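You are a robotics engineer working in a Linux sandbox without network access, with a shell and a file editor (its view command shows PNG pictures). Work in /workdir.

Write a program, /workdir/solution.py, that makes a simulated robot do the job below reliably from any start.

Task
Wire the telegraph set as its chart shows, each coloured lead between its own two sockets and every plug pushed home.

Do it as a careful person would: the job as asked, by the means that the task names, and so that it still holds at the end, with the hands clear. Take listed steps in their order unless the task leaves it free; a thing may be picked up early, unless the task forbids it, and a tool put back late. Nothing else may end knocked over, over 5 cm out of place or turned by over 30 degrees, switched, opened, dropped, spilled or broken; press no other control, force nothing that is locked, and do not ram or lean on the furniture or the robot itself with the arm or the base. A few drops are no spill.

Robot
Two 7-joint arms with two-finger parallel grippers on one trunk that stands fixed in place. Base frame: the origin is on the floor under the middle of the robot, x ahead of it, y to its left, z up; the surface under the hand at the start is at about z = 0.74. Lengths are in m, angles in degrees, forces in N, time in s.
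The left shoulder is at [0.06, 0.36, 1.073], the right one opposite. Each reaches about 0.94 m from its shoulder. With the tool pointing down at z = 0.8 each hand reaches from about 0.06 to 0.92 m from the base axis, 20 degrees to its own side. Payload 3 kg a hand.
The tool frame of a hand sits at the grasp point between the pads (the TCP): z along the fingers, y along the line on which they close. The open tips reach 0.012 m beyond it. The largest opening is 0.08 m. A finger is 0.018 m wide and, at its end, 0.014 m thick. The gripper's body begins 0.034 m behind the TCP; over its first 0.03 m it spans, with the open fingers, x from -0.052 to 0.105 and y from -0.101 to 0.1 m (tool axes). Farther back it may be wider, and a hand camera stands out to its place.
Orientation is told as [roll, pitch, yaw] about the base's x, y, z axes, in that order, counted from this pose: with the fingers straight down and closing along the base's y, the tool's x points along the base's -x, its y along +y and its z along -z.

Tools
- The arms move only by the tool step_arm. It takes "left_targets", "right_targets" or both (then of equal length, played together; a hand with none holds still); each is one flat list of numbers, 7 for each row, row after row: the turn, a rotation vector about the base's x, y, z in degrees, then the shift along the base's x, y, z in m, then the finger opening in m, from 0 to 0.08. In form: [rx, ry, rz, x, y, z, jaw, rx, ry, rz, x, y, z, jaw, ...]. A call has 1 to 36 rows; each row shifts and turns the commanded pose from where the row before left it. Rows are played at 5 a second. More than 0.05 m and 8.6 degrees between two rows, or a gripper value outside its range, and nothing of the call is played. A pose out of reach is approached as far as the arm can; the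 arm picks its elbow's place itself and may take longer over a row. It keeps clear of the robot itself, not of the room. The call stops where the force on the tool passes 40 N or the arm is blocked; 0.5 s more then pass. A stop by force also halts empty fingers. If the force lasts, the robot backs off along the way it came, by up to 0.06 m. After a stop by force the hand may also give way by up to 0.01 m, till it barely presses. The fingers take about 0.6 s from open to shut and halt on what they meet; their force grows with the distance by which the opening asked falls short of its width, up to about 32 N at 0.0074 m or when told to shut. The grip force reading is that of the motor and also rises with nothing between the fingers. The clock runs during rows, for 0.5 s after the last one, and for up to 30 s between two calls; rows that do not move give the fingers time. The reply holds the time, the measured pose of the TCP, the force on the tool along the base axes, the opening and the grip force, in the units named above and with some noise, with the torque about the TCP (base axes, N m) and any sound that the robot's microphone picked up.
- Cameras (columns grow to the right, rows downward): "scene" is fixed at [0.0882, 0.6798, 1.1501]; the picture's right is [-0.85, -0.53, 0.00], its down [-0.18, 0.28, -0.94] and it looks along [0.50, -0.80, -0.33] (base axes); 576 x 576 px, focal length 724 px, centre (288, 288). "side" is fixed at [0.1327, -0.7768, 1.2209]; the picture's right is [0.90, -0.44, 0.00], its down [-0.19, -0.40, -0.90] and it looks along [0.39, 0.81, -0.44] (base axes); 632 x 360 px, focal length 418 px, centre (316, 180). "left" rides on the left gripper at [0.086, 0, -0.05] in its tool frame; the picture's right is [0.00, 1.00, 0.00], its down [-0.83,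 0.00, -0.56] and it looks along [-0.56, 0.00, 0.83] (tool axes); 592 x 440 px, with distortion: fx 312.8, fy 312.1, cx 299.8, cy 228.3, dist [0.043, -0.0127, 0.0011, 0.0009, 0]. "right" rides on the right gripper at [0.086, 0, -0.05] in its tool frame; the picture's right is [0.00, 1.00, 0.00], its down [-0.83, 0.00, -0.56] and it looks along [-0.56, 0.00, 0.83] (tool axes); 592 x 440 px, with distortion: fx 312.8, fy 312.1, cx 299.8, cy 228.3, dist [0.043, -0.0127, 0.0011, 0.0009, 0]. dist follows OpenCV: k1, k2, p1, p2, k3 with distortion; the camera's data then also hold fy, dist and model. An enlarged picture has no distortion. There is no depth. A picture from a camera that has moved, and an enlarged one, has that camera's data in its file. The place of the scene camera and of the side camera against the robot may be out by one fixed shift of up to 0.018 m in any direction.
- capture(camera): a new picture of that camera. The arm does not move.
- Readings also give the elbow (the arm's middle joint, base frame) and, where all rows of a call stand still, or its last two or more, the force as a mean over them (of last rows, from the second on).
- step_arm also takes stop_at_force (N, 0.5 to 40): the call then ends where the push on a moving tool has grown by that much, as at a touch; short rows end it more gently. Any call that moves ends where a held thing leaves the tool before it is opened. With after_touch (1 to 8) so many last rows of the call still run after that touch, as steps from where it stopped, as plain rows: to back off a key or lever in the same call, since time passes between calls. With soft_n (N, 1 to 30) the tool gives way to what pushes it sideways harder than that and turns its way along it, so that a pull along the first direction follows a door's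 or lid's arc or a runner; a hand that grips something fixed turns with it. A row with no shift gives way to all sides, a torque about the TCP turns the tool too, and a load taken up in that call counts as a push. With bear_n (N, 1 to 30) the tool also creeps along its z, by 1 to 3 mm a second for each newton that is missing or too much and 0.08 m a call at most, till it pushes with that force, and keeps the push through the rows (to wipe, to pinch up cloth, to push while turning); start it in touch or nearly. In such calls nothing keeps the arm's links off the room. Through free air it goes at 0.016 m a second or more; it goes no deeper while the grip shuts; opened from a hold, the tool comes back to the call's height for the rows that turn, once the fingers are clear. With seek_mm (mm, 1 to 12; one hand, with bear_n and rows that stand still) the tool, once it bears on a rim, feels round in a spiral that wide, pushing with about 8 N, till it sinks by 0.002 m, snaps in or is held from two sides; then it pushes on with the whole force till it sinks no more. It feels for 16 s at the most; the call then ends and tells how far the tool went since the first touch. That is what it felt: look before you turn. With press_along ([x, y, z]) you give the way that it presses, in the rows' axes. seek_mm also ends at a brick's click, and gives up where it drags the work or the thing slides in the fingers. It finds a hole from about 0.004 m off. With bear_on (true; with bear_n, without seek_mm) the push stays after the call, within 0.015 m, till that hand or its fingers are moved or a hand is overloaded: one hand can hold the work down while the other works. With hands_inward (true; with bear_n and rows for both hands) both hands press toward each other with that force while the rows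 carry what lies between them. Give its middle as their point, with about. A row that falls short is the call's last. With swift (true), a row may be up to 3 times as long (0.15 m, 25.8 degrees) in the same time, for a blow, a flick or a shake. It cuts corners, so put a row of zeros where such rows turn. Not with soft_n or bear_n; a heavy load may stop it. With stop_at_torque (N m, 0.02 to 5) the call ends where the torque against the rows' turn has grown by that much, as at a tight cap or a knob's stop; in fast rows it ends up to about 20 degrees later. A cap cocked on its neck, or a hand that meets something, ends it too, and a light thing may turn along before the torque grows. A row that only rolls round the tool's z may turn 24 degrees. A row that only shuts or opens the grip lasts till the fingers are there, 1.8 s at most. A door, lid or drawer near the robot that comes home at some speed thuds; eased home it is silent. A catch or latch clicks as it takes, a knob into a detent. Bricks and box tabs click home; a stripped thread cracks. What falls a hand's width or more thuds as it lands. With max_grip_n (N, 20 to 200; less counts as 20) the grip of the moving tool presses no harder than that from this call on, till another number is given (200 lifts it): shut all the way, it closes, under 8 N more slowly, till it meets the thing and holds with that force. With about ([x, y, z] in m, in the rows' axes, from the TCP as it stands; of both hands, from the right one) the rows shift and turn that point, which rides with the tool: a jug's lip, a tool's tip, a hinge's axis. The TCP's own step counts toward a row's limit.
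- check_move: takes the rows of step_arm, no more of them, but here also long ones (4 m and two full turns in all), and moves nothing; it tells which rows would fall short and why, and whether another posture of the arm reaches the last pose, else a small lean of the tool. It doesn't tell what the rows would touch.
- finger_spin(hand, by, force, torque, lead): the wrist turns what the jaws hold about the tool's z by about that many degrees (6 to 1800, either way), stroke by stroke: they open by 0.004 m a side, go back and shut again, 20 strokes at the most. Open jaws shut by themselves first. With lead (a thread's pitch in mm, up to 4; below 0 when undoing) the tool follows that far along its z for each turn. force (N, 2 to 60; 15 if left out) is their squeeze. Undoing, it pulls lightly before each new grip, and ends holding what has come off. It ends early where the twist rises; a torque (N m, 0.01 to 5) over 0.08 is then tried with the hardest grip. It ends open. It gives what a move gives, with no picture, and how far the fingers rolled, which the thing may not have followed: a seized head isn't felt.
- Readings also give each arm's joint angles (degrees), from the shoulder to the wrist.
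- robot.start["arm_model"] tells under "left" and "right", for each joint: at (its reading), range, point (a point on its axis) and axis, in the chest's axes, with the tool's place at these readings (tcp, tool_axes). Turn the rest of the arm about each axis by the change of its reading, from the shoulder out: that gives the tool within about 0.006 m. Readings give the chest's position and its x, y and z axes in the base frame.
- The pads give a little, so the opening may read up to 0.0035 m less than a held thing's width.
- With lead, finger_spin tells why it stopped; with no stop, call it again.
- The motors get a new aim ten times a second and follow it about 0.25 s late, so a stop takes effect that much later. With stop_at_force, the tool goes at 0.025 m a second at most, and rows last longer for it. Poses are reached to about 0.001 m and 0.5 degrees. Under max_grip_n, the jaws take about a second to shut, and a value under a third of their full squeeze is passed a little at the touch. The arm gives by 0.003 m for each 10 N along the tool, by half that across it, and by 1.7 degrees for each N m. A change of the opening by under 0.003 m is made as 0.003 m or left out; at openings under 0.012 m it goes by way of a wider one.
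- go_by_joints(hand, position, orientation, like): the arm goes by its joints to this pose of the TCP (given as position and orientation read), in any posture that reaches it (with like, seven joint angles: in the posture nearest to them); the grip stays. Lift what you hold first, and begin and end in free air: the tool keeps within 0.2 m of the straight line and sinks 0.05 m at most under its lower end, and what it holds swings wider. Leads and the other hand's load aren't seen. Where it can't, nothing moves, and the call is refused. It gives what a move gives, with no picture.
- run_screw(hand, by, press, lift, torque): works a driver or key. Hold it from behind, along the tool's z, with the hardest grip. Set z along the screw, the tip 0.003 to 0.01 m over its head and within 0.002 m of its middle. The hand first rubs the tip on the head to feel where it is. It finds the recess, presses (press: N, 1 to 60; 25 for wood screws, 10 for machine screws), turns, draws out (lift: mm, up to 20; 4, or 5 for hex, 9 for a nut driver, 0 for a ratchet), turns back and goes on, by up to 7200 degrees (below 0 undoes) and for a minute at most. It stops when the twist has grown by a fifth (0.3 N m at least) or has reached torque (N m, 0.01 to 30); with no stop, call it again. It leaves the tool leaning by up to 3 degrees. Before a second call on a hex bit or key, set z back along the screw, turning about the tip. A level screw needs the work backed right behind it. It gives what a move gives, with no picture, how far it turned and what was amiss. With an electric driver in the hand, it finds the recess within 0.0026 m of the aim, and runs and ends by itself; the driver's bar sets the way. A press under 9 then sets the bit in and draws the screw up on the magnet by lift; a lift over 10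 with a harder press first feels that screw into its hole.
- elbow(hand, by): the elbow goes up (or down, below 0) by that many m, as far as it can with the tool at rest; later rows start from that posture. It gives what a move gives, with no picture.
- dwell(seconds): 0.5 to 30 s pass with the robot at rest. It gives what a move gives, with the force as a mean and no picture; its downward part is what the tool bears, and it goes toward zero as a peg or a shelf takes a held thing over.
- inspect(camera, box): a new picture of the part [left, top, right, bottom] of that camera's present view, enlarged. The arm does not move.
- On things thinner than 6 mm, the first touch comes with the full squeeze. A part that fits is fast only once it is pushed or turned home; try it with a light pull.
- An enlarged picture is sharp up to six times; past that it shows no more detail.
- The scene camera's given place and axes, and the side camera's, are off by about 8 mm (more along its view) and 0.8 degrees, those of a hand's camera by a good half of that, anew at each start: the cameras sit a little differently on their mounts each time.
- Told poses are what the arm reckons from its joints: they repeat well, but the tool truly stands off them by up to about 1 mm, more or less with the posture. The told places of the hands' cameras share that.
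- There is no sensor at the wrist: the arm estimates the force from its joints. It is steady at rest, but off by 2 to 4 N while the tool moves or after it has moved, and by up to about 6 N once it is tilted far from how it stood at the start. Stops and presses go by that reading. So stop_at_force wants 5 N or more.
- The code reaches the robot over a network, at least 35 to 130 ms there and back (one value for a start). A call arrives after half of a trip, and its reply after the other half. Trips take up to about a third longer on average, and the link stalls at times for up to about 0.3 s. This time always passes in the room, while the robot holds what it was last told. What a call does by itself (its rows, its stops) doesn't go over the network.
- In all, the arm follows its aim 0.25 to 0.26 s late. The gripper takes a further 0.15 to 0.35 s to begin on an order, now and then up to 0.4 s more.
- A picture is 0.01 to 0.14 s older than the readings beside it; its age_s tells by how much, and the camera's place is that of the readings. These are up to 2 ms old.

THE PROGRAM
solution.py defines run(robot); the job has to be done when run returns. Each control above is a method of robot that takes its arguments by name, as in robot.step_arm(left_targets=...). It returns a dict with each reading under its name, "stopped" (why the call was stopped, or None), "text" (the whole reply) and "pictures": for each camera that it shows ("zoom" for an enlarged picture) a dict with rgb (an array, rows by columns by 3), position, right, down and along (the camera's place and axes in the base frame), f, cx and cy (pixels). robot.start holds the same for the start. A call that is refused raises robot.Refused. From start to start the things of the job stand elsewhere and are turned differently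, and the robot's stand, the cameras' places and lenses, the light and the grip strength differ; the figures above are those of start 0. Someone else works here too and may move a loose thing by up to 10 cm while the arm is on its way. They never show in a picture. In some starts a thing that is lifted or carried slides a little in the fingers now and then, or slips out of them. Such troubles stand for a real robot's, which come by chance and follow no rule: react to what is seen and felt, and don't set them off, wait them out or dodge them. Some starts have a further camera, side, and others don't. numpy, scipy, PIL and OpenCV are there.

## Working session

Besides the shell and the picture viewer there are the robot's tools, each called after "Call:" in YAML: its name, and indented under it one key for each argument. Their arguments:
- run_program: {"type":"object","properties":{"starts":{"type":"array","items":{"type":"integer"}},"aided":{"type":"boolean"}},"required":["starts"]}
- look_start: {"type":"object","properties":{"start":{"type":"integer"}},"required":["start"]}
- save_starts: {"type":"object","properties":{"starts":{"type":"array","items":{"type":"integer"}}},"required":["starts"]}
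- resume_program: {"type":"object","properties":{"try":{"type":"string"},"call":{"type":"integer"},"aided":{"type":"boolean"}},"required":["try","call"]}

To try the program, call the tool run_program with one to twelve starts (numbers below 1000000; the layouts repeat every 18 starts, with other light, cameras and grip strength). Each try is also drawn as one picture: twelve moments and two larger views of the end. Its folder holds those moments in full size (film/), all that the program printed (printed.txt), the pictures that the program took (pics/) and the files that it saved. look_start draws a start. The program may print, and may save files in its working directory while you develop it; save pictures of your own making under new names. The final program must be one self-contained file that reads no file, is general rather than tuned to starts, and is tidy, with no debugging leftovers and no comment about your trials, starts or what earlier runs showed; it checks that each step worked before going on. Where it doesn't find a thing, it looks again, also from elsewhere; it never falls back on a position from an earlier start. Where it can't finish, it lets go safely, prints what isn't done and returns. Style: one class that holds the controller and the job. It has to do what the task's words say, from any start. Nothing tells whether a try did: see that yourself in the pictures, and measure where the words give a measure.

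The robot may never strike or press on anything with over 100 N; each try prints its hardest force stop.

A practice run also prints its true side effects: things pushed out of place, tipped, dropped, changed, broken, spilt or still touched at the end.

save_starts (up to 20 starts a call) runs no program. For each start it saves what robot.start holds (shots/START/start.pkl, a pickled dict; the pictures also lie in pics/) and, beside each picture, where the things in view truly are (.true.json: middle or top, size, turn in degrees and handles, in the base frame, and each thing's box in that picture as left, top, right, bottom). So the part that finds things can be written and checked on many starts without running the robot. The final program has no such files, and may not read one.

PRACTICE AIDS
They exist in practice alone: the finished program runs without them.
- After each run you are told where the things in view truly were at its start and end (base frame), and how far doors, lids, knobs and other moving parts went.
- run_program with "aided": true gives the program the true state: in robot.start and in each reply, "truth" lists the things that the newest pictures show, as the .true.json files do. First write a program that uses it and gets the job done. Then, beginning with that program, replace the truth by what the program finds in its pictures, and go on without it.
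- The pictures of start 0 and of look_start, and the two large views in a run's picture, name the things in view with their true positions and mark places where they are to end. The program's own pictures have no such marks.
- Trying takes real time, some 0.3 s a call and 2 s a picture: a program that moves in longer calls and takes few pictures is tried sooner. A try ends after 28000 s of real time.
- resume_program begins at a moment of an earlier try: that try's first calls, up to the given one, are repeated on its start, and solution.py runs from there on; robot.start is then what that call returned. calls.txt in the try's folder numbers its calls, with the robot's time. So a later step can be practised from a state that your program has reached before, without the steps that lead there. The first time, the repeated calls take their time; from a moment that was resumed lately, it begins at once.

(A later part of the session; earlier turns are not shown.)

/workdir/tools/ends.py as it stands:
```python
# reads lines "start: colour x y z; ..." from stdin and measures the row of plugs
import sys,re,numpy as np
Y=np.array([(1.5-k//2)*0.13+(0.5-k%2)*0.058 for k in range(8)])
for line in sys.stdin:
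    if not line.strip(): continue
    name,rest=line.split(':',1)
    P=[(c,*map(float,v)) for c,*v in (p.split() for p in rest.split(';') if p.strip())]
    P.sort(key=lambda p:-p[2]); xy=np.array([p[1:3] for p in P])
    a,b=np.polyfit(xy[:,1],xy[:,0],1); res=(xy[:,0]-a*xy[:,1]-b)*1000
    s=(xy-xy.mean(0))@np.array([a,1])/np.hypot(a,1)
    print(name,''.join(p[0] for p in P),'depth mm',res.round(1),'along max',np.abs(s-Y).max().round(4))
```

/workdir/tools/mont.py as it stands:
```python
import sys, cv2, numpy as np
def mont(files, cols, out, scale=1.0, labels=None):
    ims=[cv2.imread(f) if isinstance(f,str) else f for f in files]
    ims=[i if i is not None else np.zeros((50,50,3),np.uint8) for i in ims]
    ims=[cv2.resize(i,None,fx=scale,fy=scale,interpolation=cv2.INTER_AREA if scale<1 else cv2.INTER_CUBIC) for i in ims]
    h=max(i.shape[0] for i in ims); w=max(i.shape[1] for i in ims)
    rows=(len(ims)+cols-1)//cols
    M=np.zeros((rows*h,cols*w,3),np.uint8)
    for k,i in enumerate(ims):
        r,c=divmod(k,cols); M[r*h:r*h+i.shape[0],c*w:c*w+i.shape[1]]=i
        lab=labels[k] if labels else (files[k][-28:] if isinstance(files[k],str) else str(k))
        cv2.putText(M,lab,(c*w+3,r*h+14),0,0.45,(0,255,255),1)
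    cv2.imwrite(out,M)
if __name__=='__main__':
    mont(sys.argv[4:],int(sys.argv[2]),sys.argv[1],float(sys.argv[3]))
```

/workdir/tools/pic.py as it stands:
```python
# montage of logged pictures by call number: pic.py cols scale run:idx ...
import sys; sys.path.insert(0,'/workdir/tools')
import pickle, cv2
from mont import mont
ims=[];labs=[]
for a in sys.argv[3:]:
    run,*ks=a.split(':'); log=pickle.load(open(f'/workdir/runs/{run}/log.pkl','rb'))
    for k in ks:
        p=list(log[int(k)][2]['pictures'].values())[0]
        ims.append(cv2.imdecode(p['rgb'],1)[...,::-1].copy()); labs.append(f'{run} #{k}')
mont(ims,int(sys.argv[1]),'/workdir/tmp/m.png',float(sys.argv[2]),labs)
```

```bash
cd /workdir && python3 tools/ends.py <<'EOF'
330: r 0.597 0.196; r 0.6 0.268; y 0.584 -0.064; y 0.594 0.138; b 0.587 0.008; b 0.581 -0.122; g 0.59 0.066; g 0.603 0.326
333: r 0.64 0.015; r 0.627 0.086; y 0.649 -0.042; y 0.684 -0.241; b 0.694 -0.299; b 0.672 -0.17; g 0.617 0.143; g 0.662 -0.113
339: r 0.56 0.059; r 0.554 0.131; y 0.584 -0.2; y 0.566 0.001; b 0.589 -0.258; b 0.577 -0.128; g 0.549 0.188; g 0.572 -0.07
340: r 0.673 0.151; r 0.674 0.223; y 0.671 0.093; y 0.667 -0.109; b 0.666 -0.167; b 0.668 -0.037; g 0.675 0.281; g 0.67 0.021
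324: r 0.532 -0.026; r 0.524 0.046; y 0.539 -0.083; y 0.563 -0.284; b 0.57 -0.341; b 0.555 -0.212; g 0.517 0.104; g 0.548 -0.155
326: r 0.674 0.08; r 0.683 0.152; y 0.641 -0.178; y 0.667 0.023; b 0.651 -0.106; b 0.634 -0.235; g 0.691 0.209; g 0.658 -0.049
327: r 0.569 0.104; r 0.576 0.175; y 0.547 -0.155; y 0.564 0.046; b 0.542 -0.213; b 0.553 -0.084; g 0.558 -0.026; g 0.58 0.233
328: r 0.688 0.018; r 0.686 0.09; y 0.694 -0.242; y 0.69 -0.04; b 0.693 -0.17; b 0.696 -0.3; g 0.685 0.148; g 0.691 -0.112
329: r 0.662 0.119; r 0.668 0.191; y 0.643 -0.14; y 0.658 0.062; b 0.639 -0.198; b 0.648 -0.068; g 0.672 0.249; g 0.653 -0.01
331: r 0.613 -0.002; r 0.606 0.07; y 0.618 -0.06; y 0.636 -0.261; b 0.641 -0.319; b 0.629 -0.189; g 0.601 0.128; g 0.624 -0.131
332: r 0.716 0.003; r 0.726 0.075; y 0.682 -0.254; y 0.709 -0.054; b 0.674 -0.312; b 0.692 -0.183; g 0.733 0.132; g 0.699 -0.125
EOF
for r in runs/059_*; do echo -n "${r: -3} s$(grep -c 'heard: snap' $r/trace.txt) p$(grep -c "heard: pop" $r/trace.txt) t$(grep -c thud $r/trace.txt) l$(grep -c "left the tool" $r/trace.txt) | "; done; echo
grep -h "passed its limit" runs/059_start327/trace.txt | cut -c1-190
tools/tr.sh 059_start327 | awk '/insert \(left, 3|insert \(right, 6|insert \(left, 0|insert \(right, 4|insert \(left, 5|insert \(right, 7/{n++} n>=6' | cut -c1-190 | head -34
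grep "< plug_gaps" runs/059_start325/trace.txt | cut -c1-170
python3 tools/pic.py 2 0.9 059_start325:$(grep "inspect" runs/059_start325/trace.txt | tail -2 | sed -E 's/ *#([0-9]+).*/\1/' | paste -sd:)
```

```text
330 grrygbyb depth mm [-0.  -0.2  0.4  0.2 -0.2 -0.4  0.2  0. ] along max 0.0003
333 grrygbyb depth mm [-0.2 -0.1  0.5 -0.4  0.2  0.3 -0.1 -0.2] along max 0.0007
339 grrygbyb depth mm [ 0.2  0.  -0.4  0.3 -0.1 -0.3  0.2  0. ] along max 0.0005
340 grrygbyb depth mm [-0.2  0.   0.5 -0.3  0.3 -0.5 -0.   0.2] along max 0.0
324 grrygbyb depth mm [ 0.1  0.2 -0.4 -0.2  0.2  0.4 -0.2 -0. ] along max 0.0004
326 grrygbyb depth mm [ 0.3 -0.4 -0.2  0.   0.2  0.5 -0.3 -0.1] along max 0.0004
327 grrygbyb depth mm [-0.3  0.7 -0.2 -0.2 -0.  -0.   0.1  0.1] along max 0.0004
328 grrygbyb depth mm [ 0.1 -0.3 -0.1  0.5 -0.3  0.3 -0.4  0.1] along max 0.0001
329 grrygbyb depth mm [ 0.   0.3 -0.3 -0.1  0.3 -0.4 -0.1  0.3] along max 0.0005
331 grrygbyb depth mm [-0.  -0.2  0.4  0.2 -0.2 -0.4  0.2  0. ] along max 0.0004
332 grrygbyb depth mm [-0.3  0.2 -0.2  0.4 -0.2  0.5 -0.  -0.3] along max 0.0005
324 s8 p0 t0 l0 | 325 s8 p0 t0 l0 | 326 s8 p0 t0 l0 | 327 s8 p0 t0 l0 | 328 s8 p0 t0 l0 | 329 s8 p0 t0 l0 | 330 s8 p0 t0 l0 | 331 s8 p0 t0 l0 | 332 s8 p0 t0 l0 | 333 s8 p0 t0 l0 | 339 s8 p0 t0 l0 | 340 s8 p0 t0 l0 | 
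      #397 t680.4 {'stop_at_force': 6} l [0.4846, 0.2112, 0.7523] [0.0, -0.1, 113.2] F[2.5, 0.0, -0.6] o0.0264 stopped in row 10 (left hand): the force on the tool passed its limit at 40 N (
#329 > insert (left, 3)
#359 < survey (<red [[0.501 0.266] 90 NOGRIP] [[0.432 -0.197] -96 r -0.04 loop]>)
#359 > relay (<red 
#369 < course ([0.4185 -0.455 1.2594], -90, 12) ([0.3698 0.0632 0.7794], 96, 12) cost [0.47, 0.5, 0.51] 494
   #371 STOP 639.1 {'': 11} r [0.4301, -0.2118, 0.9146] [0.1, -11.6, -94.9] F[2.1, 3.0, -6.0] o0.0125 
#378 PRINT setback: the red lead is caught
#389 < survey (<red [[0.485 0.212] 104 m0.84 l 0.26 loop] [[0.427 -0.2] -109 r 0.96 loop]>)
#389 > relay (<red 
#400 < course ([0.3735 0.335 1.2594], 90, 0.1) ([0.422 -0.1821 0.7794], -84, 0.1) cost [0.62, 0.66, 0.72] 445
   #402 STOP 691.7 {'': 14} l [0.4853, 0.2109, 0.8887] [0.0, 0.6, 113.0] F[6.9, -0.6, -8.9] o0.0125 
#409 PRINT setback: the red lead is caught
#421 < survey (<red [[0.478 0.222] 115 l 0.96 loop] [[0.428 -0.192] -99 r 0.96 loop]>)
#421 > relay (<red 
#432 < course ([0.3885 0.2 1.2594], 90, 12) ([0.3885 -0.3205 0.7794], -90, 12) cost [0.34, 0.36, 0.36] 434
   #434 STOP 742.7 {'': 17} l [0.4812, 0.2161, 0.8851] [-0.3, -11.8, 115.0] F[6.6, -3.1, -5.1] o0.0129 
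#441 PRINT setback: the red lead is caught
#453 < survey (<red [[0.478 0.222] 116 NOGRIP loop] [[0.428 -0.192] -100 r 0.96 loop]>)
#453 > relay (<red 
#463 < course ([0.4035 -0.455 1.2594], -90, 12.3) ([0.4035 0.0643 0.7794], 90, 12.3) cost [0.17, 0.19, 0.19] 457
#483 < survey (<red [[0.404 0.066] 92 l -0.01] [[0.411 -0.39] -81 r -0.08]>)
#483 > wire (<red 
#501 > insert (left, 1)
#521 > insert (right, 2)
#543 > check_plugs ()
#547 < plug_gaps {0:0.0004475 1:0.0002638 2:0.0003943 3:0.0006938 4:-0.0005488 5:-0.0006619 6:-0.0004617 7:-0.0005089} 0.4s
#547 < check_plugs {} 0.4s
#550 PRINT all four leads are wired as the chart shows, and every plug is home
< plug_gaps {0:0.0002441 1:0.0001818 2:0.0002308 3:0.0003068 4:0.000171 5:-0.0001366 6:-0.000218 7:-0.000553} 0.4s
```

View /workdir/tmp/m.png

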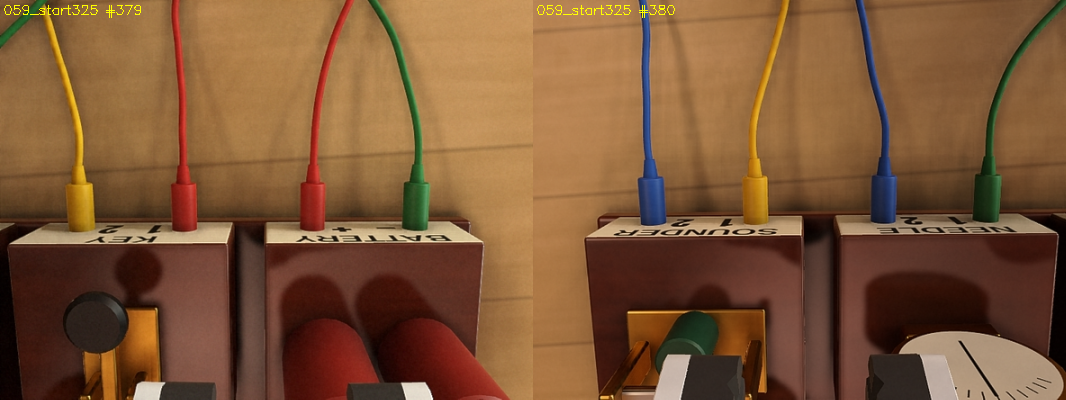

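```bash
cd /workdir && python3 tools/build.py final && wc -l solution.py && awk 'length>120' solution.py | wc -l && grep -n "Recorder\|open(\|pickle\|imwrite\|truth" solution.py | head; grep -n "^class \|^def " solution.py; python3 -m py_compile solution.py && echo ok; md5sum solution.py
```

```text
1498 solution.py
0
74:def heading(yaw):
78:def pitched(pitch):
82:def yaw_of(vector):
86:def wrap(angle):
90:def wrist_yaw(hand, yaw):
95:def turn_of(pose):
100:def shifted(pose, by):
104:def grid(*axes):
108:def spread(place, yaw, offsets):
113:def set_points(set_pose, points):
118:def socket_places(set_pose):
136:def camera_axes(picture):
141:def remounted(view, mount):
148:def project(view, points):
153:def rectify(view, image, corner, across, down, size):
159:def silhouette(view, points):
166:def disc(diameter):
170:def opened(mask, diameter):
175:def pieces_of(mask, gap):
180:def chroma_of(rgb):
185:def colour_scores(rgb, table_chroma):
193:def colour_labels(scores):
199:def peak(response):
210:def search_set(view, socket_z):
229:def find_rings(view, set_pose, sockets, reach):
250:def chart_dots(view, table_chroma):
269:def read_chart(view, table_chroma):
288:def cells_of(table, points):
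294:def place_of(table, cells):
299:def distance_to(mask):
303:def find_edge(view, corner):
312:def fit_plug(table, colour, near):
337:def find_plugs(table, colour):
360:def trace_cable(table, colour, start, end=None):
390:def fit_held_plug(view, table_chroma, colour):
438:class Wiring:
1497:def run(robot):
ok
0a7d4d793a6fed00a5ea5ea518d46441  solution.py
```

Call:
run_program:
  starts: [400,401,402,403,404,405,406,407,408,409,410,411]
  aided: false

```text
start 400: the program ran to its end; ended at 627 s after 389 calls; force stops 0; side effects: none; picture: runs/060_start400/film.png
truly, at the start (base frame, m): red lead middle [0.585, 0.032, 0.743]; red plug middle [0.571, 0.269, 0.747], turned 5.0 degrees; red plug middle [0.625, -0.202, 0.747], turned -162.0 degrees; yellow lead middle [0.597, -0.209, 0.743]; yellow plug middle [0.636, 0.025, 0.747], turned -11.0 degrees; yellow plug middle [0.569, -0.446, 0.747], turned 174.0 degrees; blue lead middle [0.548, -0.119, 0.744]; blue plug middle [0.505, 0.114, 0.747], turned 8.0 degrees; blue plug middle [0.631, -0.337, 0.747], turned -140.0 degrees; green lead middle [0.422, -0.042, 0.743]; green plug middle [0.424, 0.196, 0.747], turned -1.0 degrees; green plug middle [0.417, -0.28, 0.747], turned 179.0 degrees; new wheel middle [0.58, -0.535, 0.772], turned -90.0 degrees; wheel stand middle [0.62, -0.535, 0.756], turned -90.0 degrees; telegraph set middle [0.764, -0.074, 0.813], turned -89.0 degrees; thumb nut middle [0.605, -0.664, 0.82], turned -90.0 degrees
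truly, at the end (base frame, m): red lead middle [0.566, 0.056, 0.753]; red plug middle [0.69, 0.018, 0.774], turned -88.0 degrees; red plug middle [0.688, 0.09, 0.774], turned -89.0 degrees; yellow lead middle [0.576, -0.146, 0.754]; yellow plug middle [0.696, -0.242, 0.774], turned -89.0 degrees; yellow plug middle [0.691, -0.04, 0.774], turned -89.0 degrees; blue lead middle [0.572, -0.239, 0.755]; blue plug middle [0.694, -0.17, 0.774], turned -89.0 degrees; blue plug middle [0.698, -0.3, 0.774], turned -88.0 degrees; green lead middle [0.58, 0.021, 0.755]; green plug middle [0.687, 0.148, 0.774], turned -89.0 degrees; green plug middle [0.693, -0.112, 0.774], turned -89.0 degrees; swivel mirror middle [0.544, 0.415, 0.784], turned -75.0 degrees; knurled nut middle [0.455, 0.37, 0.747], turned -90.0 degrees; optics block middle [0.6, 0.415, 0.757], turned -90.0 degrees; new wheel middle [0.58, -0.535, 0.772], turned -90.0 degrees
all four leads are wired as the chart shows, and every plug is home

start 401: the program ran to its end; ended at 793 s after 461 calls; force stops 0; side effects: none; picture: runs/060_start401/film.png
truly, at the start (base frame, m): red lead middle [0.569, -0.012, 0.743]; red plug middle [0.568, 0.226, 0.747], turned 0.0 degrees; red plug middle [0.569, -0.25, 0.747], turned -180.0 degrees; yellow lead middle [0.475, -0.094, 0.743]; yellow plug middle [0.483, 0.142, 0.747], turned -8.0 degrees; yellow plug middle [0.469, -0.331, 0.747], turned 178.0 degrees; blue lead middle [0.469, -0.015, 0.744]; blue plug middle [0.515, 0.217, 0.747], turned -10.0 degrees; blue plug middle [0.441, -0.25, 0.747], turned 175.0 degrees; green lead middle [0.527, 0.128, 0.743]; green plug middle [0.552, 0.365, 0.747], turned -6.0 degrees; green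 plug middle [0.5, -0.108, 0.747], turned 174.0 degrees; lens tube middle [0.655, 0.515, 0.8], turned -90.0 degrees; telegraph set middle [0.729, 0.02, 0.813], turned -94.0 degrees; swivel mirror middle [0.544, 0.515, 0.784], turned -75.0 degrees; black eyepiece middle [0.6, 0.515, 0.77], turned -90.0 degrees
truly, at the end (base frame, m): red lead middle [0.553, 0.121, 0.755]; red plug middle [0.665, 0.118, 0.774], turned 88.0 degrees; red plug middle [0.67, 0.19, 0.774], turned -91.0 degrees; yellow lead middle [0.536, -0.036, 0.755]; yellow plug middle [0.649, -0.141, 0.774], turned -94.0 degrees; yellow plug middle [0.662, 0.061, 0.774], turned -94.0 degrees; blue lead middle [0.527, -0.141, 0.754]; blue plug middle [0.645, -0.199, 0.774], turned -93.0 degrees; blue plug middle [0.653, -0.069, 0.774], turned -94.0 degrees; green lead middle [0.556, 0.132, 0.756]; green plug middle [0.674, 0.248, 0.774], turned -94.0 degrees; green plug middle [0.657, -0.011, 0.774], turned -94.0 degrees; knurled nut middle [0.455, 0.47, 0.747], turned -90.0 degrees; swivel mirror middle [0.544, 0.515, 0.784], turned -75.0 degrees; new wheel middle [0.58, -0.435, 0.772], turned -90.0 degrees; brass column middle [0.45, 0.555, 0.757], turned -90.0 degrees
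setback: the left hand does not reach NEEDLE 2
all four leads are wired as the chart shows, and every plug is home

start 402: the program ran to its end; ended at 806 s after 490 calls; force stops 0; side effects: none; picture: runs/060_start402/film.png
truly, at the start (base frame, m): red lead middle [0.531, 0.044, 0.743]; red plug middle [0.53, 0.282, 0.747], turned 0.0 degrees; red plug middle [0.532, -0.194, 0.747], turned -180.0 degrees; yellow lead middle [0.378, 0.036, 0.743]; yellow plug middle [0.406, 0.263, 0.747], turned -26.0 degrees; yellow plug middle [0.369, -0.2, 0.747], turned 166.0 degrees; blue lead middle [0.462, 0.058, 0.743]; blue plug middle [0.45, 0.295, 0.747], turned 3.0 degrees; blue plug middle [0.471, -0.18, 0.747], turned -177.0 degrees; green lead middle [0.416, 0.13, 0.744]; green plug middle [0.448, 0.365, 0.747], turned -10.0 degrees; green plug middle [0.351, -0.095, 0.747], turned 156.0 degrees; new wheel middle [0.53, -0.385, 0.772], turned -90.0 degrees; lens tube middle [0.605, 0.565, 0.8], turned -90.0 degrees; swivel mirror middle [0.494, 0.565, 0.784], turned -75.0 degrees; wheel stand middle [0.57, -0.385, 0.756], turned -90.0 degrees
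truly, at the end (base frame, m): red lead middle [0.476, 0.221, 0.755]; red plug middle [0.598, 0.196, 0.774], turned -91.0 degrees; red plug middle [0.602, 0.268, 0.774], turned -95.0 degrees; yellow lead middle [0.472, 0.046, 0.754]; yellow plug middle [0.585, -0.064, 0.774], turned -93.0 degrees; yellow plug middle [0.595, 0.138, 0.774], turned -93.0 degrees; blue lead middle [0.462, -0.06, 0.754]; blue plug middle [0.589, 0.008, 0.774], turned -93.0 degrees; blue plug middle [0.583, -0.122, 0.774], turned -93.0 degrees; green lead middle [0.49, 0.205, 0.756]; green plug middle [0.592, 0.066, 0.774], turned -93.0 degrees; green plug middle [0.605, 0.326, 0.774], turned -92.0 degrees; thumb nut middle [0.555, -0.514, 0.82], turned -90.0 degrees; new wheel middle [0.53, -0.385, 0.772], turned -90.0 degrees; knurled nut middle [0.405, 0.52, 0.747], turned -90.0 degrees; swivel mirror middle [0.494, 0.565, 0.784], turned -75.0 degrees
setback: the grip on the green lead failed
setback: the grip on the green lead failed
all four leads are wired as the chart shows, and every plug is home

start 403: the program ran to its end; ended at 685 s after 438 calls; force stops 1, the hardest at 40 N; side effects: none; picture: runs/060_start403/film.png
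truly, at the start (base frame, m): red lead middle [0.593, -0.013, 0.743]; red plug middle [0.62, 0.223, 0.748], turned -6.0 degrees; red plug middle [0.565, -0.249, 0.747], turned 173.0 degrees; yellow lead middle [0.462, -0.055, 0.743]; yellow plug middle [0.455, 0.183, 0.747], turned 2.0 degrees; yellow plug middle [0.473, -0.292, 0.747], turned -178.0 degrees; blue lead middle [0.501, -0.17, 0.743]; blue plug middle [0.54, 0.065, 0.747], turned -10.0 degrees; blue plug middle [0.46, -0.404, 0.747], turned 170.0 degrees; green lead middle [0.402, -0.025, 0.743]; green plug middle [0.396, 0.213, 0.747], turned 1.0 degrees; green plug middle [0.406, -0.263, 0.747], turned -179.0 degrees; lens tube middle [0.655, 0.415, 0.8], turned -90.0 degrees; swivel mirror middle [0.544, 0.415, 0.784], turned -75.0 degrees; black eyepiece middle [0.6, 0.415, 0.77], turned -90.0 degrees; telegraph set middle [0.693, -0.089, 0.814], turned -85.0 degrees
truly, at the end (base frame, m): red lead middle [0.486, 0.018, 0.752]; red plug middle [0.611, -0.003, 0.774], turned -84.0 degrees; red plug middle [0.604, 0.069, 0.774], turned -84.0 degrees; yellow lead middle [0.512, -0.182, 0.754]; yellow plug middle [0.617, -0.061, 0.774], turned -84.0 degrees; yellow plug middle [0.638, -0.262, 0.774], turned -84.0 degrees; blue lead middle [0.517, -0.278, 0.754]; blue plug middle [0.644, -0.319, 0.774], turned -84.0 degrees; blue plug middle [0.631, -0.19, 0.774], turned -84.0 degrees; green lead middle [0.501, -0.014, 0.756]; green plug middle [0.598, 0.126, 0.774], turned -84.0 degrees; green plug middle [0.624, -0.132, 0.774], turned -84.0 degrees; swivel mirror middle [0.544, 0.415, 0.784], turned -75.0 degrees; brass column middle [0.45, 0.455, 0.757], turned -90.0 degrees; knurled nut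 middle [0.455, 0.37, 0.747], turned -90.0 degrees; black eyepiece middle [0.6, 0.415, 0.77], turned -90.0 degrees
all four leads are wired as the chart shows, and every plug is home

start 404: the program ran to its end; ended at 800 s after 461 calls; force stops 0; side effects: none; picture: runs/060_start404/film.png
truly, at the start (base frame, m): red lead middle [0.607, -0.154, 0.743]; red plug middle [0.606, 0.083, 0.747], turned 0.0 degrees; red plug middle [0.608, -0.392, 0.747], turned -179.0 degrees; yellow lead middle [0.607, -0.018, 0.743]; yellow plug middle [0.569, 0.216, 0.747], turned 9.0 degrees; yellow plug middle [0.642, -0.253, 0.747], turned -174.0 degrees; blue lead middle [0.649, -0.122, 0.743]; blue plug middle [0.652, 0.116, 0.747], turned -1.0 degrees; blue plug middle [0.644, -0.36, 0.747], turned 178.0 degrees; green lead middle [0.512, -0.057, 0.743]; green plug middle [0.479, 0.179, 0.747], turned 8.0 degrees; green plug middle [0.542, -0.293, 0.747], turned -172.0 degrees; swivel mirror middle [0.594, 0.415, 0.784], turned -75.0 degrees; knurled nut middle [0.505, 0.37, 0.747], turned -90.0 degrees; telegraph set middle [0.777, -0.099, 0.813], turned -98.0 degrees; lens tube middle [0.705, 0.415, 0.8], turned -90.0 degrees
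truly, at the end (base frame, m): red lead middle [0.599, 0.062, 0.754]; red plug middle [0.716, 0.003, 0.774], turned -97.0 degrees; red plug middle [0.726, 0.075, 0.774], turned -98.0 degrees; yellow lead middle [0.578, -0.145, 0.753]; yellow plug middle [0.682, -0.254, 0.774], turned -98.0 degrees; yellow plug middle [0.709, -0.054, 0.774], turned -98.0 degrees; blue lead middle [0.561, -0.239, 0.754]; blue plug middle [0.674, -0.312, 0.774], turned -97.0 degrees; blue plug middle [0.692, -0.183, 0.774], turned -97.0 degrees; green lead middle [0.608, 0.019, 0.753]; green plug middle [0.733, 0.132, 0.774], turned -98.0 degrees; green plug middle [0.699, -0.125, 0.774], turned -97.0 degrees; brass column middle [0.5, 0.455, 0.757], turned -90.0 degrees; knurled nut middle [0.505, 0.37, 0.747], turned -90.0 degrees; swivel mirror middle [0.594, 0.415, 0.784], turned -75.0 degrees; black eyepiece middle [0.65, 0.415, 0.77], turned -90.0 degrees
all four leads are wired as the chart shows, and every plug is home

start 405: the program ran to its end; ended at 640 s after 388 calls; force stops 0; side effects: none; picture: runs/060_start405/film.png
truly, at the start (base frame, m): red lead middle [0.527, 0.023, 0.743]; red plug middle [0.549, 0.26, 0.747], turned -5.0 degrees; red plug middle [0.504, -0.214, 0.747], turned 175.0 degrees; yellow lead middle [0.433, -0.085, 0.744]; yellow plug middle [0.499, 0.139, 0.747], turned -28.0 degrees; yellow plug middle [0.407, -0.322, 0.747], turned 171.0 degrees; blue lead middle [0.586, -0.027, 0.743]; blue plug middle [0.589, 0.212, 0.747], turned -1.0 degrees; blue plug middle [0.581, -0.264, 0.747], turned 179.0 degrees; green lead middle [0.462, 0.052, 0.743]; green plug middle [0.471, 0.288, 0.747], turned -8.0 degrees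; green plug middle [0.443, -0.183, 0.747], turned 169.0 degrees; new wheel middle [0.58, -0.485, 0.772], turned -90.0 degrees; wheel stand middle [0.62, -0.485, 0.756], turned -90.0 degrees; swivel mirror middle [0.544, 0.465, 0.784], turned -75.0 degrees; lens tube middle [0.655, 0.465, 0.8], turned -90.0 degrees
truly, at the end (base frame, m): red lead middle [0.51, 0.041, 0.755]; red plug middle [0.64, 0.015, 0.774], turned -80.0 degrees; red plug middle [0.627, 0.086, 0.774], turned -80.0 degrees; yellow lead middle [0.552, -0.164, 0.754]; yellow plug middle [0.65, -0.042, 0.774], turned -80.0 degrees; yellow plug middle [0.684, -0.241, 0.774], turned -80.0 degrees; blue lead middle [0.565, -0.265, 0.754]; blue plug middle [0.694, -0.298, 0.774], turned -80.0 degrees; blue plug middle [0.672, -0.17, 0.774], turned -80.0 degrees; green lead middle [0.531, 0.001, 0.755]; green plug middle [0.618, 0.143, 0.774], turned -80.0 degrees; green plug middle [0.662, -0.113, 0.774], turned -80.0 degrees; knurled nut middle [0.455, 0.42, 0.747], turned -90.0 degrees; swivel mirror middle [0.544, 0.465, 0.784], turned -75.0 degrees; brass column middle [0.45, 0.505, 0.757], turned -90.0 degrees; new wheel middle [0.58, -0.485, 0.772], turned -90.0 degrees
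all four leads are wired as the chart shows, and every plug is home

start 406: the program ran to its end; ended at 728 s after 465 calls; force stops 0; side effects: none; picture: runs/060_start406/film.png
truly, at the start (base frame, m): red lead middle [0.713, 0.076, 0.743]; red plug middle [0.759, 0.31, 0.747], turned -11.0 degrees; red plug middle [0.666, -0.157, 0.747], turned 170.0 degrees; yellow lead middle [0.515, -0.031, 0.743]; yellow plug middle [0.505, 0.207, 0.747], turned 3.0 degrees; yellow plug middle [0.527, -0.268, 0.747], turned -177.0 degrees; blue lead middle [0.586, -0.123, 0.743]; blue plug middle [0.582, 0.115, 0.747], turned 0.0 degrees; blue plug middle [0.586, -0.361, 0.747], turned -180.0 degrees; green lead middle [0.491, -0.122, 0.743]; green plug middle [0.474, 0.115, 0.747], turned 4.0 degrees; green plug middle [0.506, -0.36, 0.747], turned -176.0 degrees; lens tube middle [0.705, 0.415, 0.8], turned -90.0 degrees; swivel mirror middle [0.594, 0.415, 0.784], turned -75.0 degrees; new wheel middle [0.63, -0.535, 0.772], turned -90.0 degrees; black eyepiece middle [0.65, 0.415, 0.77], turned -90.0 degrees
truly, at the end (base frame, m): red lead middle [0.566, 0.046, 0.753]; red plug middle [0.689, 0.018, 0.774], turned -89.0 degrees; red plug middle [0.688, 0.09, 0.774], turned -89.0 degrees; yellow lead middle [0.575, -0.153, 0.753]; yellow plug middle [0.689, -0.04, 0.774], turned -89.0 degrees; yellow plug middle [0.691, -0.242, 0.774], turned -89.0 degrees; blue lead middle [0.57, -0.245, 0.754]; blue plug middle [0.692, -0.3, 0.774], turned -89.0 degrees; blue plug middle [0.691, -0.17, 0.774], turned -90.0 degrees; green lead middle [0.578, 0.019, 0.756]; green plug middle [0.687, 0.148, 0.774], turned -89.0 degrees; green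 plug middle [0.69, -0.112, 0.774], turned -89.0 degrees; brass column middle [0.5, 0.455, 0.757], turned -90.0 degrees; knurled nut middle [0.505, 0.37, 0.747], turned -90.0 degrees; swivel mirror middle [0.594, 0.415, 0.784], turned -75.0 degrees; black eyepiece middle [0.65, 0.415, 0.77], turned -90.0 degrees
all four leads are wired as the chart shows, and every plug is home

start 407: the program ran to its end; ended at 607 s after 385 calls; force stops 0; side effects: none; picture: runs/060_start407/film.png
truly, at the start (base frame, m): red lead middle [0.49, 0.036, 0.743]; red plug middle [0.497, 0.274, 0.747], turned -2.0 degrees; red plug middle [0.482, -0.202, 0.747], turned 178.0 degrees; yellow lead middle [0.358, -0.139, 0.743]; yellow plug middle [0.349, 0.099, 0.747], turned 9.0 degrees; yellow plug middle [0.365, -0.376, 0.747], turned -177.0 degrees; blue lead middle [0.436, -0.089, 0.743]; blue plug middle [0.451, 0.148, 0.747], turned -4.0 degrees; blue plug middle [0.419, -0.326, 0.747], turned 176.0 degrees; green lead middle [0.337, 0.049, 0.743]; green plug middle [0.335, 0.287, 0.747], turned 0.0 degrees; green plug middle [0.336, -0.189, 0.747], turned 177.0 degrees; telegraph set middle [0.64, -0.033, 0.813], turned -93.0 degrees; new wheel middle [0.48, -0.485, 0.772], turned -90.0 degrees; wheel stand middle [0.52, -0.485, 0.756], turned -90.0 degrees; lens tube middle [0.555, 0.465, 0.8], turned -90.0 degrees
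truly, at the end (base frame, m): red lead middle [0.453, 0.096, 0.752]; red plug middle [0.573, 0.065, 0.774], turned -93.0 degrees; red plug middle [0.577, 0.137, 0.774], turned -94.0 degrees; yellow lead middle [0.448, -0.095, 0.753]; yellow plug middle [0.57, 0.007, 0.774], turned -93.0 degrees; yellow plug middle [0.558, -0.195, 0.774], turned -93.0 degrees; blue lead middle [0.436, -0.188, 0.754]; blue plug middle [0.554, -0.253, 0.774], turned -93.0 degrees; blue plug middle [0.562, -0.123, 0.774], turned -94.0 degrees; green lead middle [0.463, 0.076, 0.756]; green plug middle [0.581, 0.194, 0.774], turned -93.0 degrees; green plug middle [0.565, -0.065, 0.774], turned -93.0 degrees; swivel mirror middle [0.444, 0.465, 0.784], turned -75.0 degrees; new wheel middle [0.48, -0.485, 0.772], turned -90.0 degrees; black eyepiece middle [0.5, 0.465, 0.77], turned -90.0 degrees; lens tube middle [0.555, 0.465, 0.8], turned -90.0 degrees
all four leads are wired as the chart shows, and every plug is home

start 408: the program ran to its end; ended at 648 s after 393 calls; force stops 1, the hardest at 40 N; side effects: none; picture: runs/060_start408/film.png
truly, at the start (base frame, m): red lead middle [0.537, -0.038, 0.743]; red plug middle [0.555, 0.199, 0.747], turned -4.0 degrees; red plug middle [0.518, -0.276, 0.747], turned 176.0 degrees; yellow lead middle [0.464, -0.139, 0.743]; yellow plug middle [0.515, 0.09, 0.747], turned -23.0 degrees; yellow plug middle [0.457, -0.376, 0.747], turned -179.0 degrees; blue lead middle [0.446, -0.003, 0.743]; blue plug middle [0.454, 0.235, 0.747], turned -1.0 degrees; blue plug middle [0.437, -0.241, 0.747], turned 178.0 degrees; green lead middle [0.361, -0.072, 0.743]; green plug middle [0.368, 0.166, 0.747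], turned -2.0 degrees; green plug middle [0.352, -0.31, 0.747], turned 178.0 degrees; swivel mirror middle [0.494, 0.465, 0.784], turned -75.0 degrees; lens tube middle [0.605, 0.465, 0.8], turned -90.0 degrees; black eyepiece middle [0.55, 0.465, 0.77], turned -90.0 degrees; knurled nut middle [0.405, 0.42, 0.747], turned -90.0 degrees
truly, at the end (base frame, m): red lead middle [0.454, 0.12, 0.755]; red plug middle [0.579, 0.08, 0.774], turned -91.0 degrees; red plug middle [0.579, 0.152, 0.774], turned -91.0 degrees; yellow lead middle [0.46, -0.086, 0.753]; yellow plug middle [0.577, -0.18, 0.774], turned -90.0 degrees; yellow plug middle [0.578, 0.022, 0.774], turned -91.0 degrees; blue lead middle [0.453, -0.183, 0.755]; blue plug middle [0.577, -0.108, 0.774], turned -91.0 degrees; blue plug middle [0.576, -0.238, 0.774], turned -90.0 degrees; green lead middle [0.469, 0.087, 0.753]; green plug middle [0.58, 0.21, 0.774], turned -90.0 degrees; green plug middle [0.578, -0.05, 0.774], turned -91.0 degrees; swivel mirror middle [0.494, 0.465, 0.784], turned -75.0 degrees; knurled nut middle [0.405, 0.42, 0.747], turned -90.0 degrees; new wheel middle [0.53, -0.485, 0.772], turned -90.0 degrees; brass column middle [0.4, 0.505, 0.757], turned -90.0 degrees
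all four leads are wired as the chart shows, and every plug is home

start 409: the program ran to its end; ended at 531 s after 349 calls; force stops 0; side effects: none; picture: runs/060_start409/film.png
truly, at the start (base frame, m): red lead middle [0.447, -0.02, 0.743]; red plug middle [0.454, 0.218, 0.747], turned -2.0 degrees; red plug middle [0.421, -0.255, 0.747], turned 168.0 degrees; yellow lead middle [0.351, 0.027, 0.743]; yellow plug middle [0.344, 0.265, 0.747], turned 1.0 degrees; yellow plug middle [0.394, -0.204, 0.747], turned -160.0 degrees; blue lead middle [0.437, -0.12, 0.743]; blue plug middle [0.41, 0.116, 0.747], turned 8.0 degrees; blue plug middle [0.476, -0.352, 0.747], turned -172.0 degrees; green lead middle [0.325, -0.099, 0.743]; green plug middle [0.301, 0.137, 0.747], turned 6.0 degrees; green plug middle [0.348, -0.336, 0.747], turned -174.0 degrees; lens tube middle [0.555, 0.415, 0.8], turned -90.0 degrees; wiring chart middle [0.827, -0.045, 0.873], turned -90.0 degrees; telegraph set middle [0.625, -0.11, 0.813], turned -87.0 degrees; black eyepiece middle [0.5, 0.415, 0.77], turned -90.0 degrees
truly, at the end (base frame, m): red lead middle [0.422, 0.02, 0.753]; red plug middle [0.544, 0.053, 0.774], turned -88.0 degrees; red plug middle [0.547, -0.02, 0.774], turned -87.0 degrees; yellow lead middle [0.438, -0.186, 0.754]; yellow plug middle [0.55, -0.077, 0.774], turned -88.0 degrees; yellow plug middle [0.559, -0.279, 0.774], turned -87.0 degrees; blue lead middle [0.434, -0.275, 0.756]; blue plug middle [0.561, -0.337, 0.774], turned -86.0 degrees; blue plug middle [0.555, -0.207, 0.774], turned -86.0 degrees; green lead middle [0.436, -0.022, 0.757]; green plug middle [0.541, 0.11, 0.774], turned -87.0 degrees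; green plug middle [0.553, -0.149, 0.774], turned -88.0 degrees; swivel mirror middle [0.444, 0.415, 0.784], turned -75.0 degrees; black eyepiece middle [0.5, 0.415, 0.77], turned -90.0 degrees; lens tube middle [0.555, 0.415, 0.8], turned -90.0 degrees; optics block middle [0.5, 0.415, 0.757], turned -90.0 degrees
all four leads are wired as the chart shows, and every plug is home

start 410: the program ran to its end; ended at 694 s after 428 calls; force stops 0; side effects: none; picture: runs/060_start410/film.png
truly, at the start (base frame, m): red lead middle [0.516, 0.203, 0.743]; red plug middle [0.525, 0.436, 0.747], turned -14.0 degrees; red plug middle [0.499, -0.03, 0.747], turned 172.0 degrees; yellow lead middle [0.489, 0.146, 0.744]; yellow plug middle [0.547, 0.376, 0.747], turned -4.0 degrees; yellow plug middle [0.432, -0.083, 0.747], turned 169.0 degrees; blue lead middle [0.484, -0.024, 0.744]; blue plug middle [0.472, 0.214, 0.747], turned 0.0 degrees; blue plug middle [0.491, -0.262, 0.747], turned -179.0 degrees; green lead middle [0.362, 0.162, 0.743]; green plug middle [0.359, 0.4, 0.747], turned 0.0 degrees; green plug middle [0.362, -0.076, 0.747], turned -180.0 degrees; telegraph set middle [0.647, 0.05, 0.813], turned -95.0 degrees; new wheel middle [0.53, -0.385, 0.772], turned -90.0 degrees; knurled nut middle [0.405, 0.52, 0.747], turned -90.0 degrees; swivel mirror middle [0.494, 0.565, 0.784], turned -75.0 degrees
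truly, at the end (base frame, m): red lead middle [0.464, 0.212, 0.756]; red plug middle [0.582, 0.15, 0.774], turned -95.0 degrees; red plug middle [0.588, 0.222, 0.774], turned -96.0 degrees; yellow lead middle [0.45, -0.002, 0.754]; yellow plug middle [0.559, -0.109, 0.774], turned -95.0 degrees; yellow plug middle [0.577, 0.092, 0.774], turned -95.0 degrees; blue lead middle [0.439, -0.095, 0.753]; blue plug middle [0.554, -0.167, 0.774], turned -95.0 degrees; blue plug middle [0.566, -0.037, 0.774], turned -95.0 degrees; green lead middle [0.473, 0.165, 0.754]; green plug middle [0.593, 0.279, 0.774], turned -95.0 degrees; green plug middle [0.571, 0.02, 0.774], turned -95.0 degrees; thumb nut middle [0.555, -0.514, 0.82], turned -90.0 degrees; new wheel middle [0.53, -0.385, 0.772], turned -90.0 degrees; knurled nut middle [0.405, 0.52, 0.747], turned -90.0 degrees; swivel mirror middle [0.494, 0.565, 0.784], turned -75.0 degrees
all four leads are wired as the chart shows, and every plug is home

start 411: the program ran to its end; ended at 817 s after 476 calls; force stops 1, the hardest at 40 N; side effects: none; picture: runs/060_start411/film.png
truly, at the start (base frame, m): red lead middle [0.513, 0.058, 0.743]; red plug middle [0.563, 0.29, 0.747], turned -13.0 degrees; red plug middle [0.454, -0.171, 0.747], turned 167.0 degrees; yellow lead middle [0.439, -0.062, 0.743]; yellow plug middle [0.508, 0.166, 0.747], turned -16.0 degrees; yellow plug middle [0.373, -0.291, 0.747], turned 164.0 degrees; blue lead middle [0.503, -0.146, 0.743]; blue plug middle [0.558, 0.082, 0.747], turned -1.0 degrees; blue plug middle [0.441, -0.375, 0.747], turned 170.0 degrees; green lead middle [0.386, 0.079, 0.743]; green plug middle [0.437, 0.311, 0.747], turned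 -13.0 degrees; green plug middle [0.333, -0.153, 0.747], turned 167.0 degrees; lens tube middle [0.555, 0.465, 0.8], turned -90.0 degrees; telegraph set middle [0.637, -0.028, 0.813], turned -86.0 degrees; black eyepiece middle [0.5, 0.465, 0.77], turned -90.0 degrees; new wheel middle [0.48, -0.485, 0.772], turned -90.0 degrees
truly, at the end (base frame, m): red lead middle [0.431, 0.098, 0.755]; red plug middle [0.558, 0.06, 0.774], turned -85.0 degrees; red plug middle [0.552, 0.132, 0.774], turned -86.0 degrees; yellow lead middle [0.459, -0.13, 0.761]; yellow plug middle [0.578, -0.199, 0.774], turned -85.0 degrees; yellow plug middle [0.562, 0.002, 0.774], turned -85.0 degrees; blue lead middle [0.455, -0.196, 0.758]; blue plug middle [0.583, -0.257, 0.774], turned -85.0 degrees; blue plug middle [0.572, -0.128, 0.774], turned -86.0 degrees; green lead middle [0.447, 0.058, 0.755]; green plug middle [0.547, 0.189, 0.774], turned -85.0 degrees; green plug middle [0.568, -0.07, 0.774], turned -86.0 degrees; swivel mirror middle [0.444, 0.465, 0.784], turned -75.0 degrees; new wheel middle [0.48, -0.485, 0.772], turned -90.0 degrees; black eyepiece middle [0.5, 0.465, 0.77], turned -90.0 degrees; lens tube middle [0.555, 0.465, 0.8], turned -90.0 degrees
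setback: the red lead is caught
all four leads are wired as the chart shows, and every plug is home
```

```bash
cd /workdir && cat tools/ends.py | head -40; python3 tools/ends.py <<'EOF'
400: r 0.69 0.018; r 0.688 0.09; y 0.696 -0.242; y 0.691 -0.04; b 0.694 -0.17; b 0.698 -0.3; g 0.687 0.148; g 0.693 -0.112
401: r 0.665 0.118; r 0.67 0.19; y 0.649 -0.141; y 0.662 0.061; b 0.645 -0.199; b 0.653 -0.069; g 0.674 0.248; g 0.657 -0.011
402: r 0.598 0.196; r 0.602 0.268; y 0.585 -0.064; y 0.595 0.138; b 0.589 0.008; b 0.583 -0.122; g 0.592 0.066; g 0.605 0.326
403: r 0.611 -0.003; r 0.604 0.069; y 0.617 -0.061; y 0.638 -0.262; b 0.644 -0.319; b 0.631 -0.19; g 0.598 0.126; g 0.624 -0.132
404: r 0.716 0.003; r 0.726 0.075; y 0.682 -0.254; y 0.709 -0.054; b 0.674 -0.312; b 0.692 -0.183; g 0.733 0.132; g 0.699 -0.125
405: r 0.64 0.015; r 0.627 0.086; y 0.65 -0.042; y 0.684 -0.241; b 0.694 -0.298; b 0.672 -0.17; g 0.618 0.143; g 0.662 -0.113
406: r 0.689 0.018; r 0.688 0.09; y 0.689 -0.04; y 0.691 -0.242; b 0.692 -0.3; b 0.691 -0.17; g 0.687 0.148; g 0.69 -0.112
407: r 0.573 0.065; r 0.577 0.137; y 0.57 0.007; y 0.558 -0.195; b 0.554 -0.253; b 0.562 -0.123; g 0.581 0.194; g 0.565 -0.065
408: r 0.579 0.08; r 0.579 0.152; y 0.577 -0.18; y 0.578 0.022; b 0.577 -0.108; b 0.576 -0.238; g 0.58 0.21; g 0.578 -0.05
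409: r 0.544 0.053; r 0.547 -0.02; y 0.55 -0.077; y 0.559 -0.279; b 0.561 -0.337; b 0.555 -0.207; g 0.541 0.11; g 0.553 -0.149
410: r 0.582 0.15; r 0.588 0.222; y 0.559 -0.109; y 0.577 0.092; b 0.554 -0.167; b 0.566 -0.037; g 0.593 0.279; g 0.571 0.02
411: r 0.558 0.06; r 0.552 0.132; y 0.578 -0.199; y 0.562 0.002; b 0.583 -0.257; b 0.572 -0.128; g 0.547 0.189; g 0.568 -0.07
EOF
ls runs/060_start401 runs/060_start401/film; ls runs/060_start401/pics | grep png | tail -8; md5sum solution.py
```

```text
# reads lines "start: colour x y z; ..." from stdin and measures the row of plugs
import sys,re,numpy as np
Y=np.array([(1.5-k//2)*0.13+(0.5-k%2)*0.058 for k in range(8)])
for line in sys.stdin:
    if not line.strip(): continue
    name,rest=line.split(':',1)
    P=[(c,*map(float,v)) for c,*v in (p.split() for p in rest.split(';') if p.strip())]
    P.sort(key=lambda p:-p[2]); xy=np.array([p[1:3] for p in P])
    a,b=np.polyfit(xy[:,1],xy[:,0],1); res=(xy[:,0]-a*xy[:,1]-b)*1000
    s=(xy-xy.mean(0))@np.array([a,1])/np.hypot(a,1)
    print(name,''.join(p[0] for p in P),'depth mm',res.round(1),'along max',np.abs(s-Y).max().round(4))
400 grrygbyb depth mm [ 0.3 -0.1  0.1 -0.3  0.  -0.4 -0.1  0.5] along max 0.0001
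401 grrygbyb depth mm [ 0.2 -0.  -0.4  0.3 -0.1 -0.3  0.3  0. ] along max 0.0005
402 grrygbyb depth mm [ 0.3  0.2 -0.3 -0.4  0.2  0.  -0.4  0.5] along max 0.0003
403 grrygbyb depth mm [ 0.1  0.2 -0.2 -0.2 -0.5  0.5  0.   0.1] along max 0.0004
404 grrygbyb depth mm [-0.3  0.2 -0.2  0.4 -0.2  0.5 -0.  -0.3] along max 0.0005
405 grrygbyb depth mm [ 0.3 -0.6  0.1  0.3 -0.   0.1 -0.2 -0. ] along max 0.0003
406 grrygbyb depth mm [-0.3  0.1  0.4 -0.2 -0.   0.4 -0.4  0. ] along max 0.0
407 grrygbyb depth mm [ 0.3 -0.4 -0.1  0.4 -0.4  0.1  0.3 -0.2] along max 0.0005
408 grrygbyb depth mm [ 0.2 -0.3  0.2 -0.3  0.3 -0.2  0.3 -0.2] along max 0.0
409 grrygbyb depth mm [-0.3  0.2 -0.1  0.4  0.2 -0.4  0.4 -0.2] along max 0.0007
410 grrygbyb depth mm [-0.2 -0.2  0.1  0.1  0.4  0.4 -0.3 -0.3] along max 0.0004
411 grrygbyb depth mm [-0.3  0.2  0.5 -0.1  0.1 -0.5 -0.1  0.3] along max 0.0004
runs/060_start401:
calls.txt
film
film.png
pics
printed.txt
solution.py

runs/060_start401/film:
00_0s.png
01_26s.png
02_78s.png
03_109s.png
04_138s.png
05_181s.png
06_243s.png
07_309s.png
08_402s.png
09_505s.png
10_672s.png
11_793s.png
439_zoom.png
446_zoom.png
457_right.png
458_zoom.png
480_left.png
481_zoom.png
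501_zoom.png
502_zoom.png
0a7d4d793a6fed00a5ea5ea518d46441  solution.py
```

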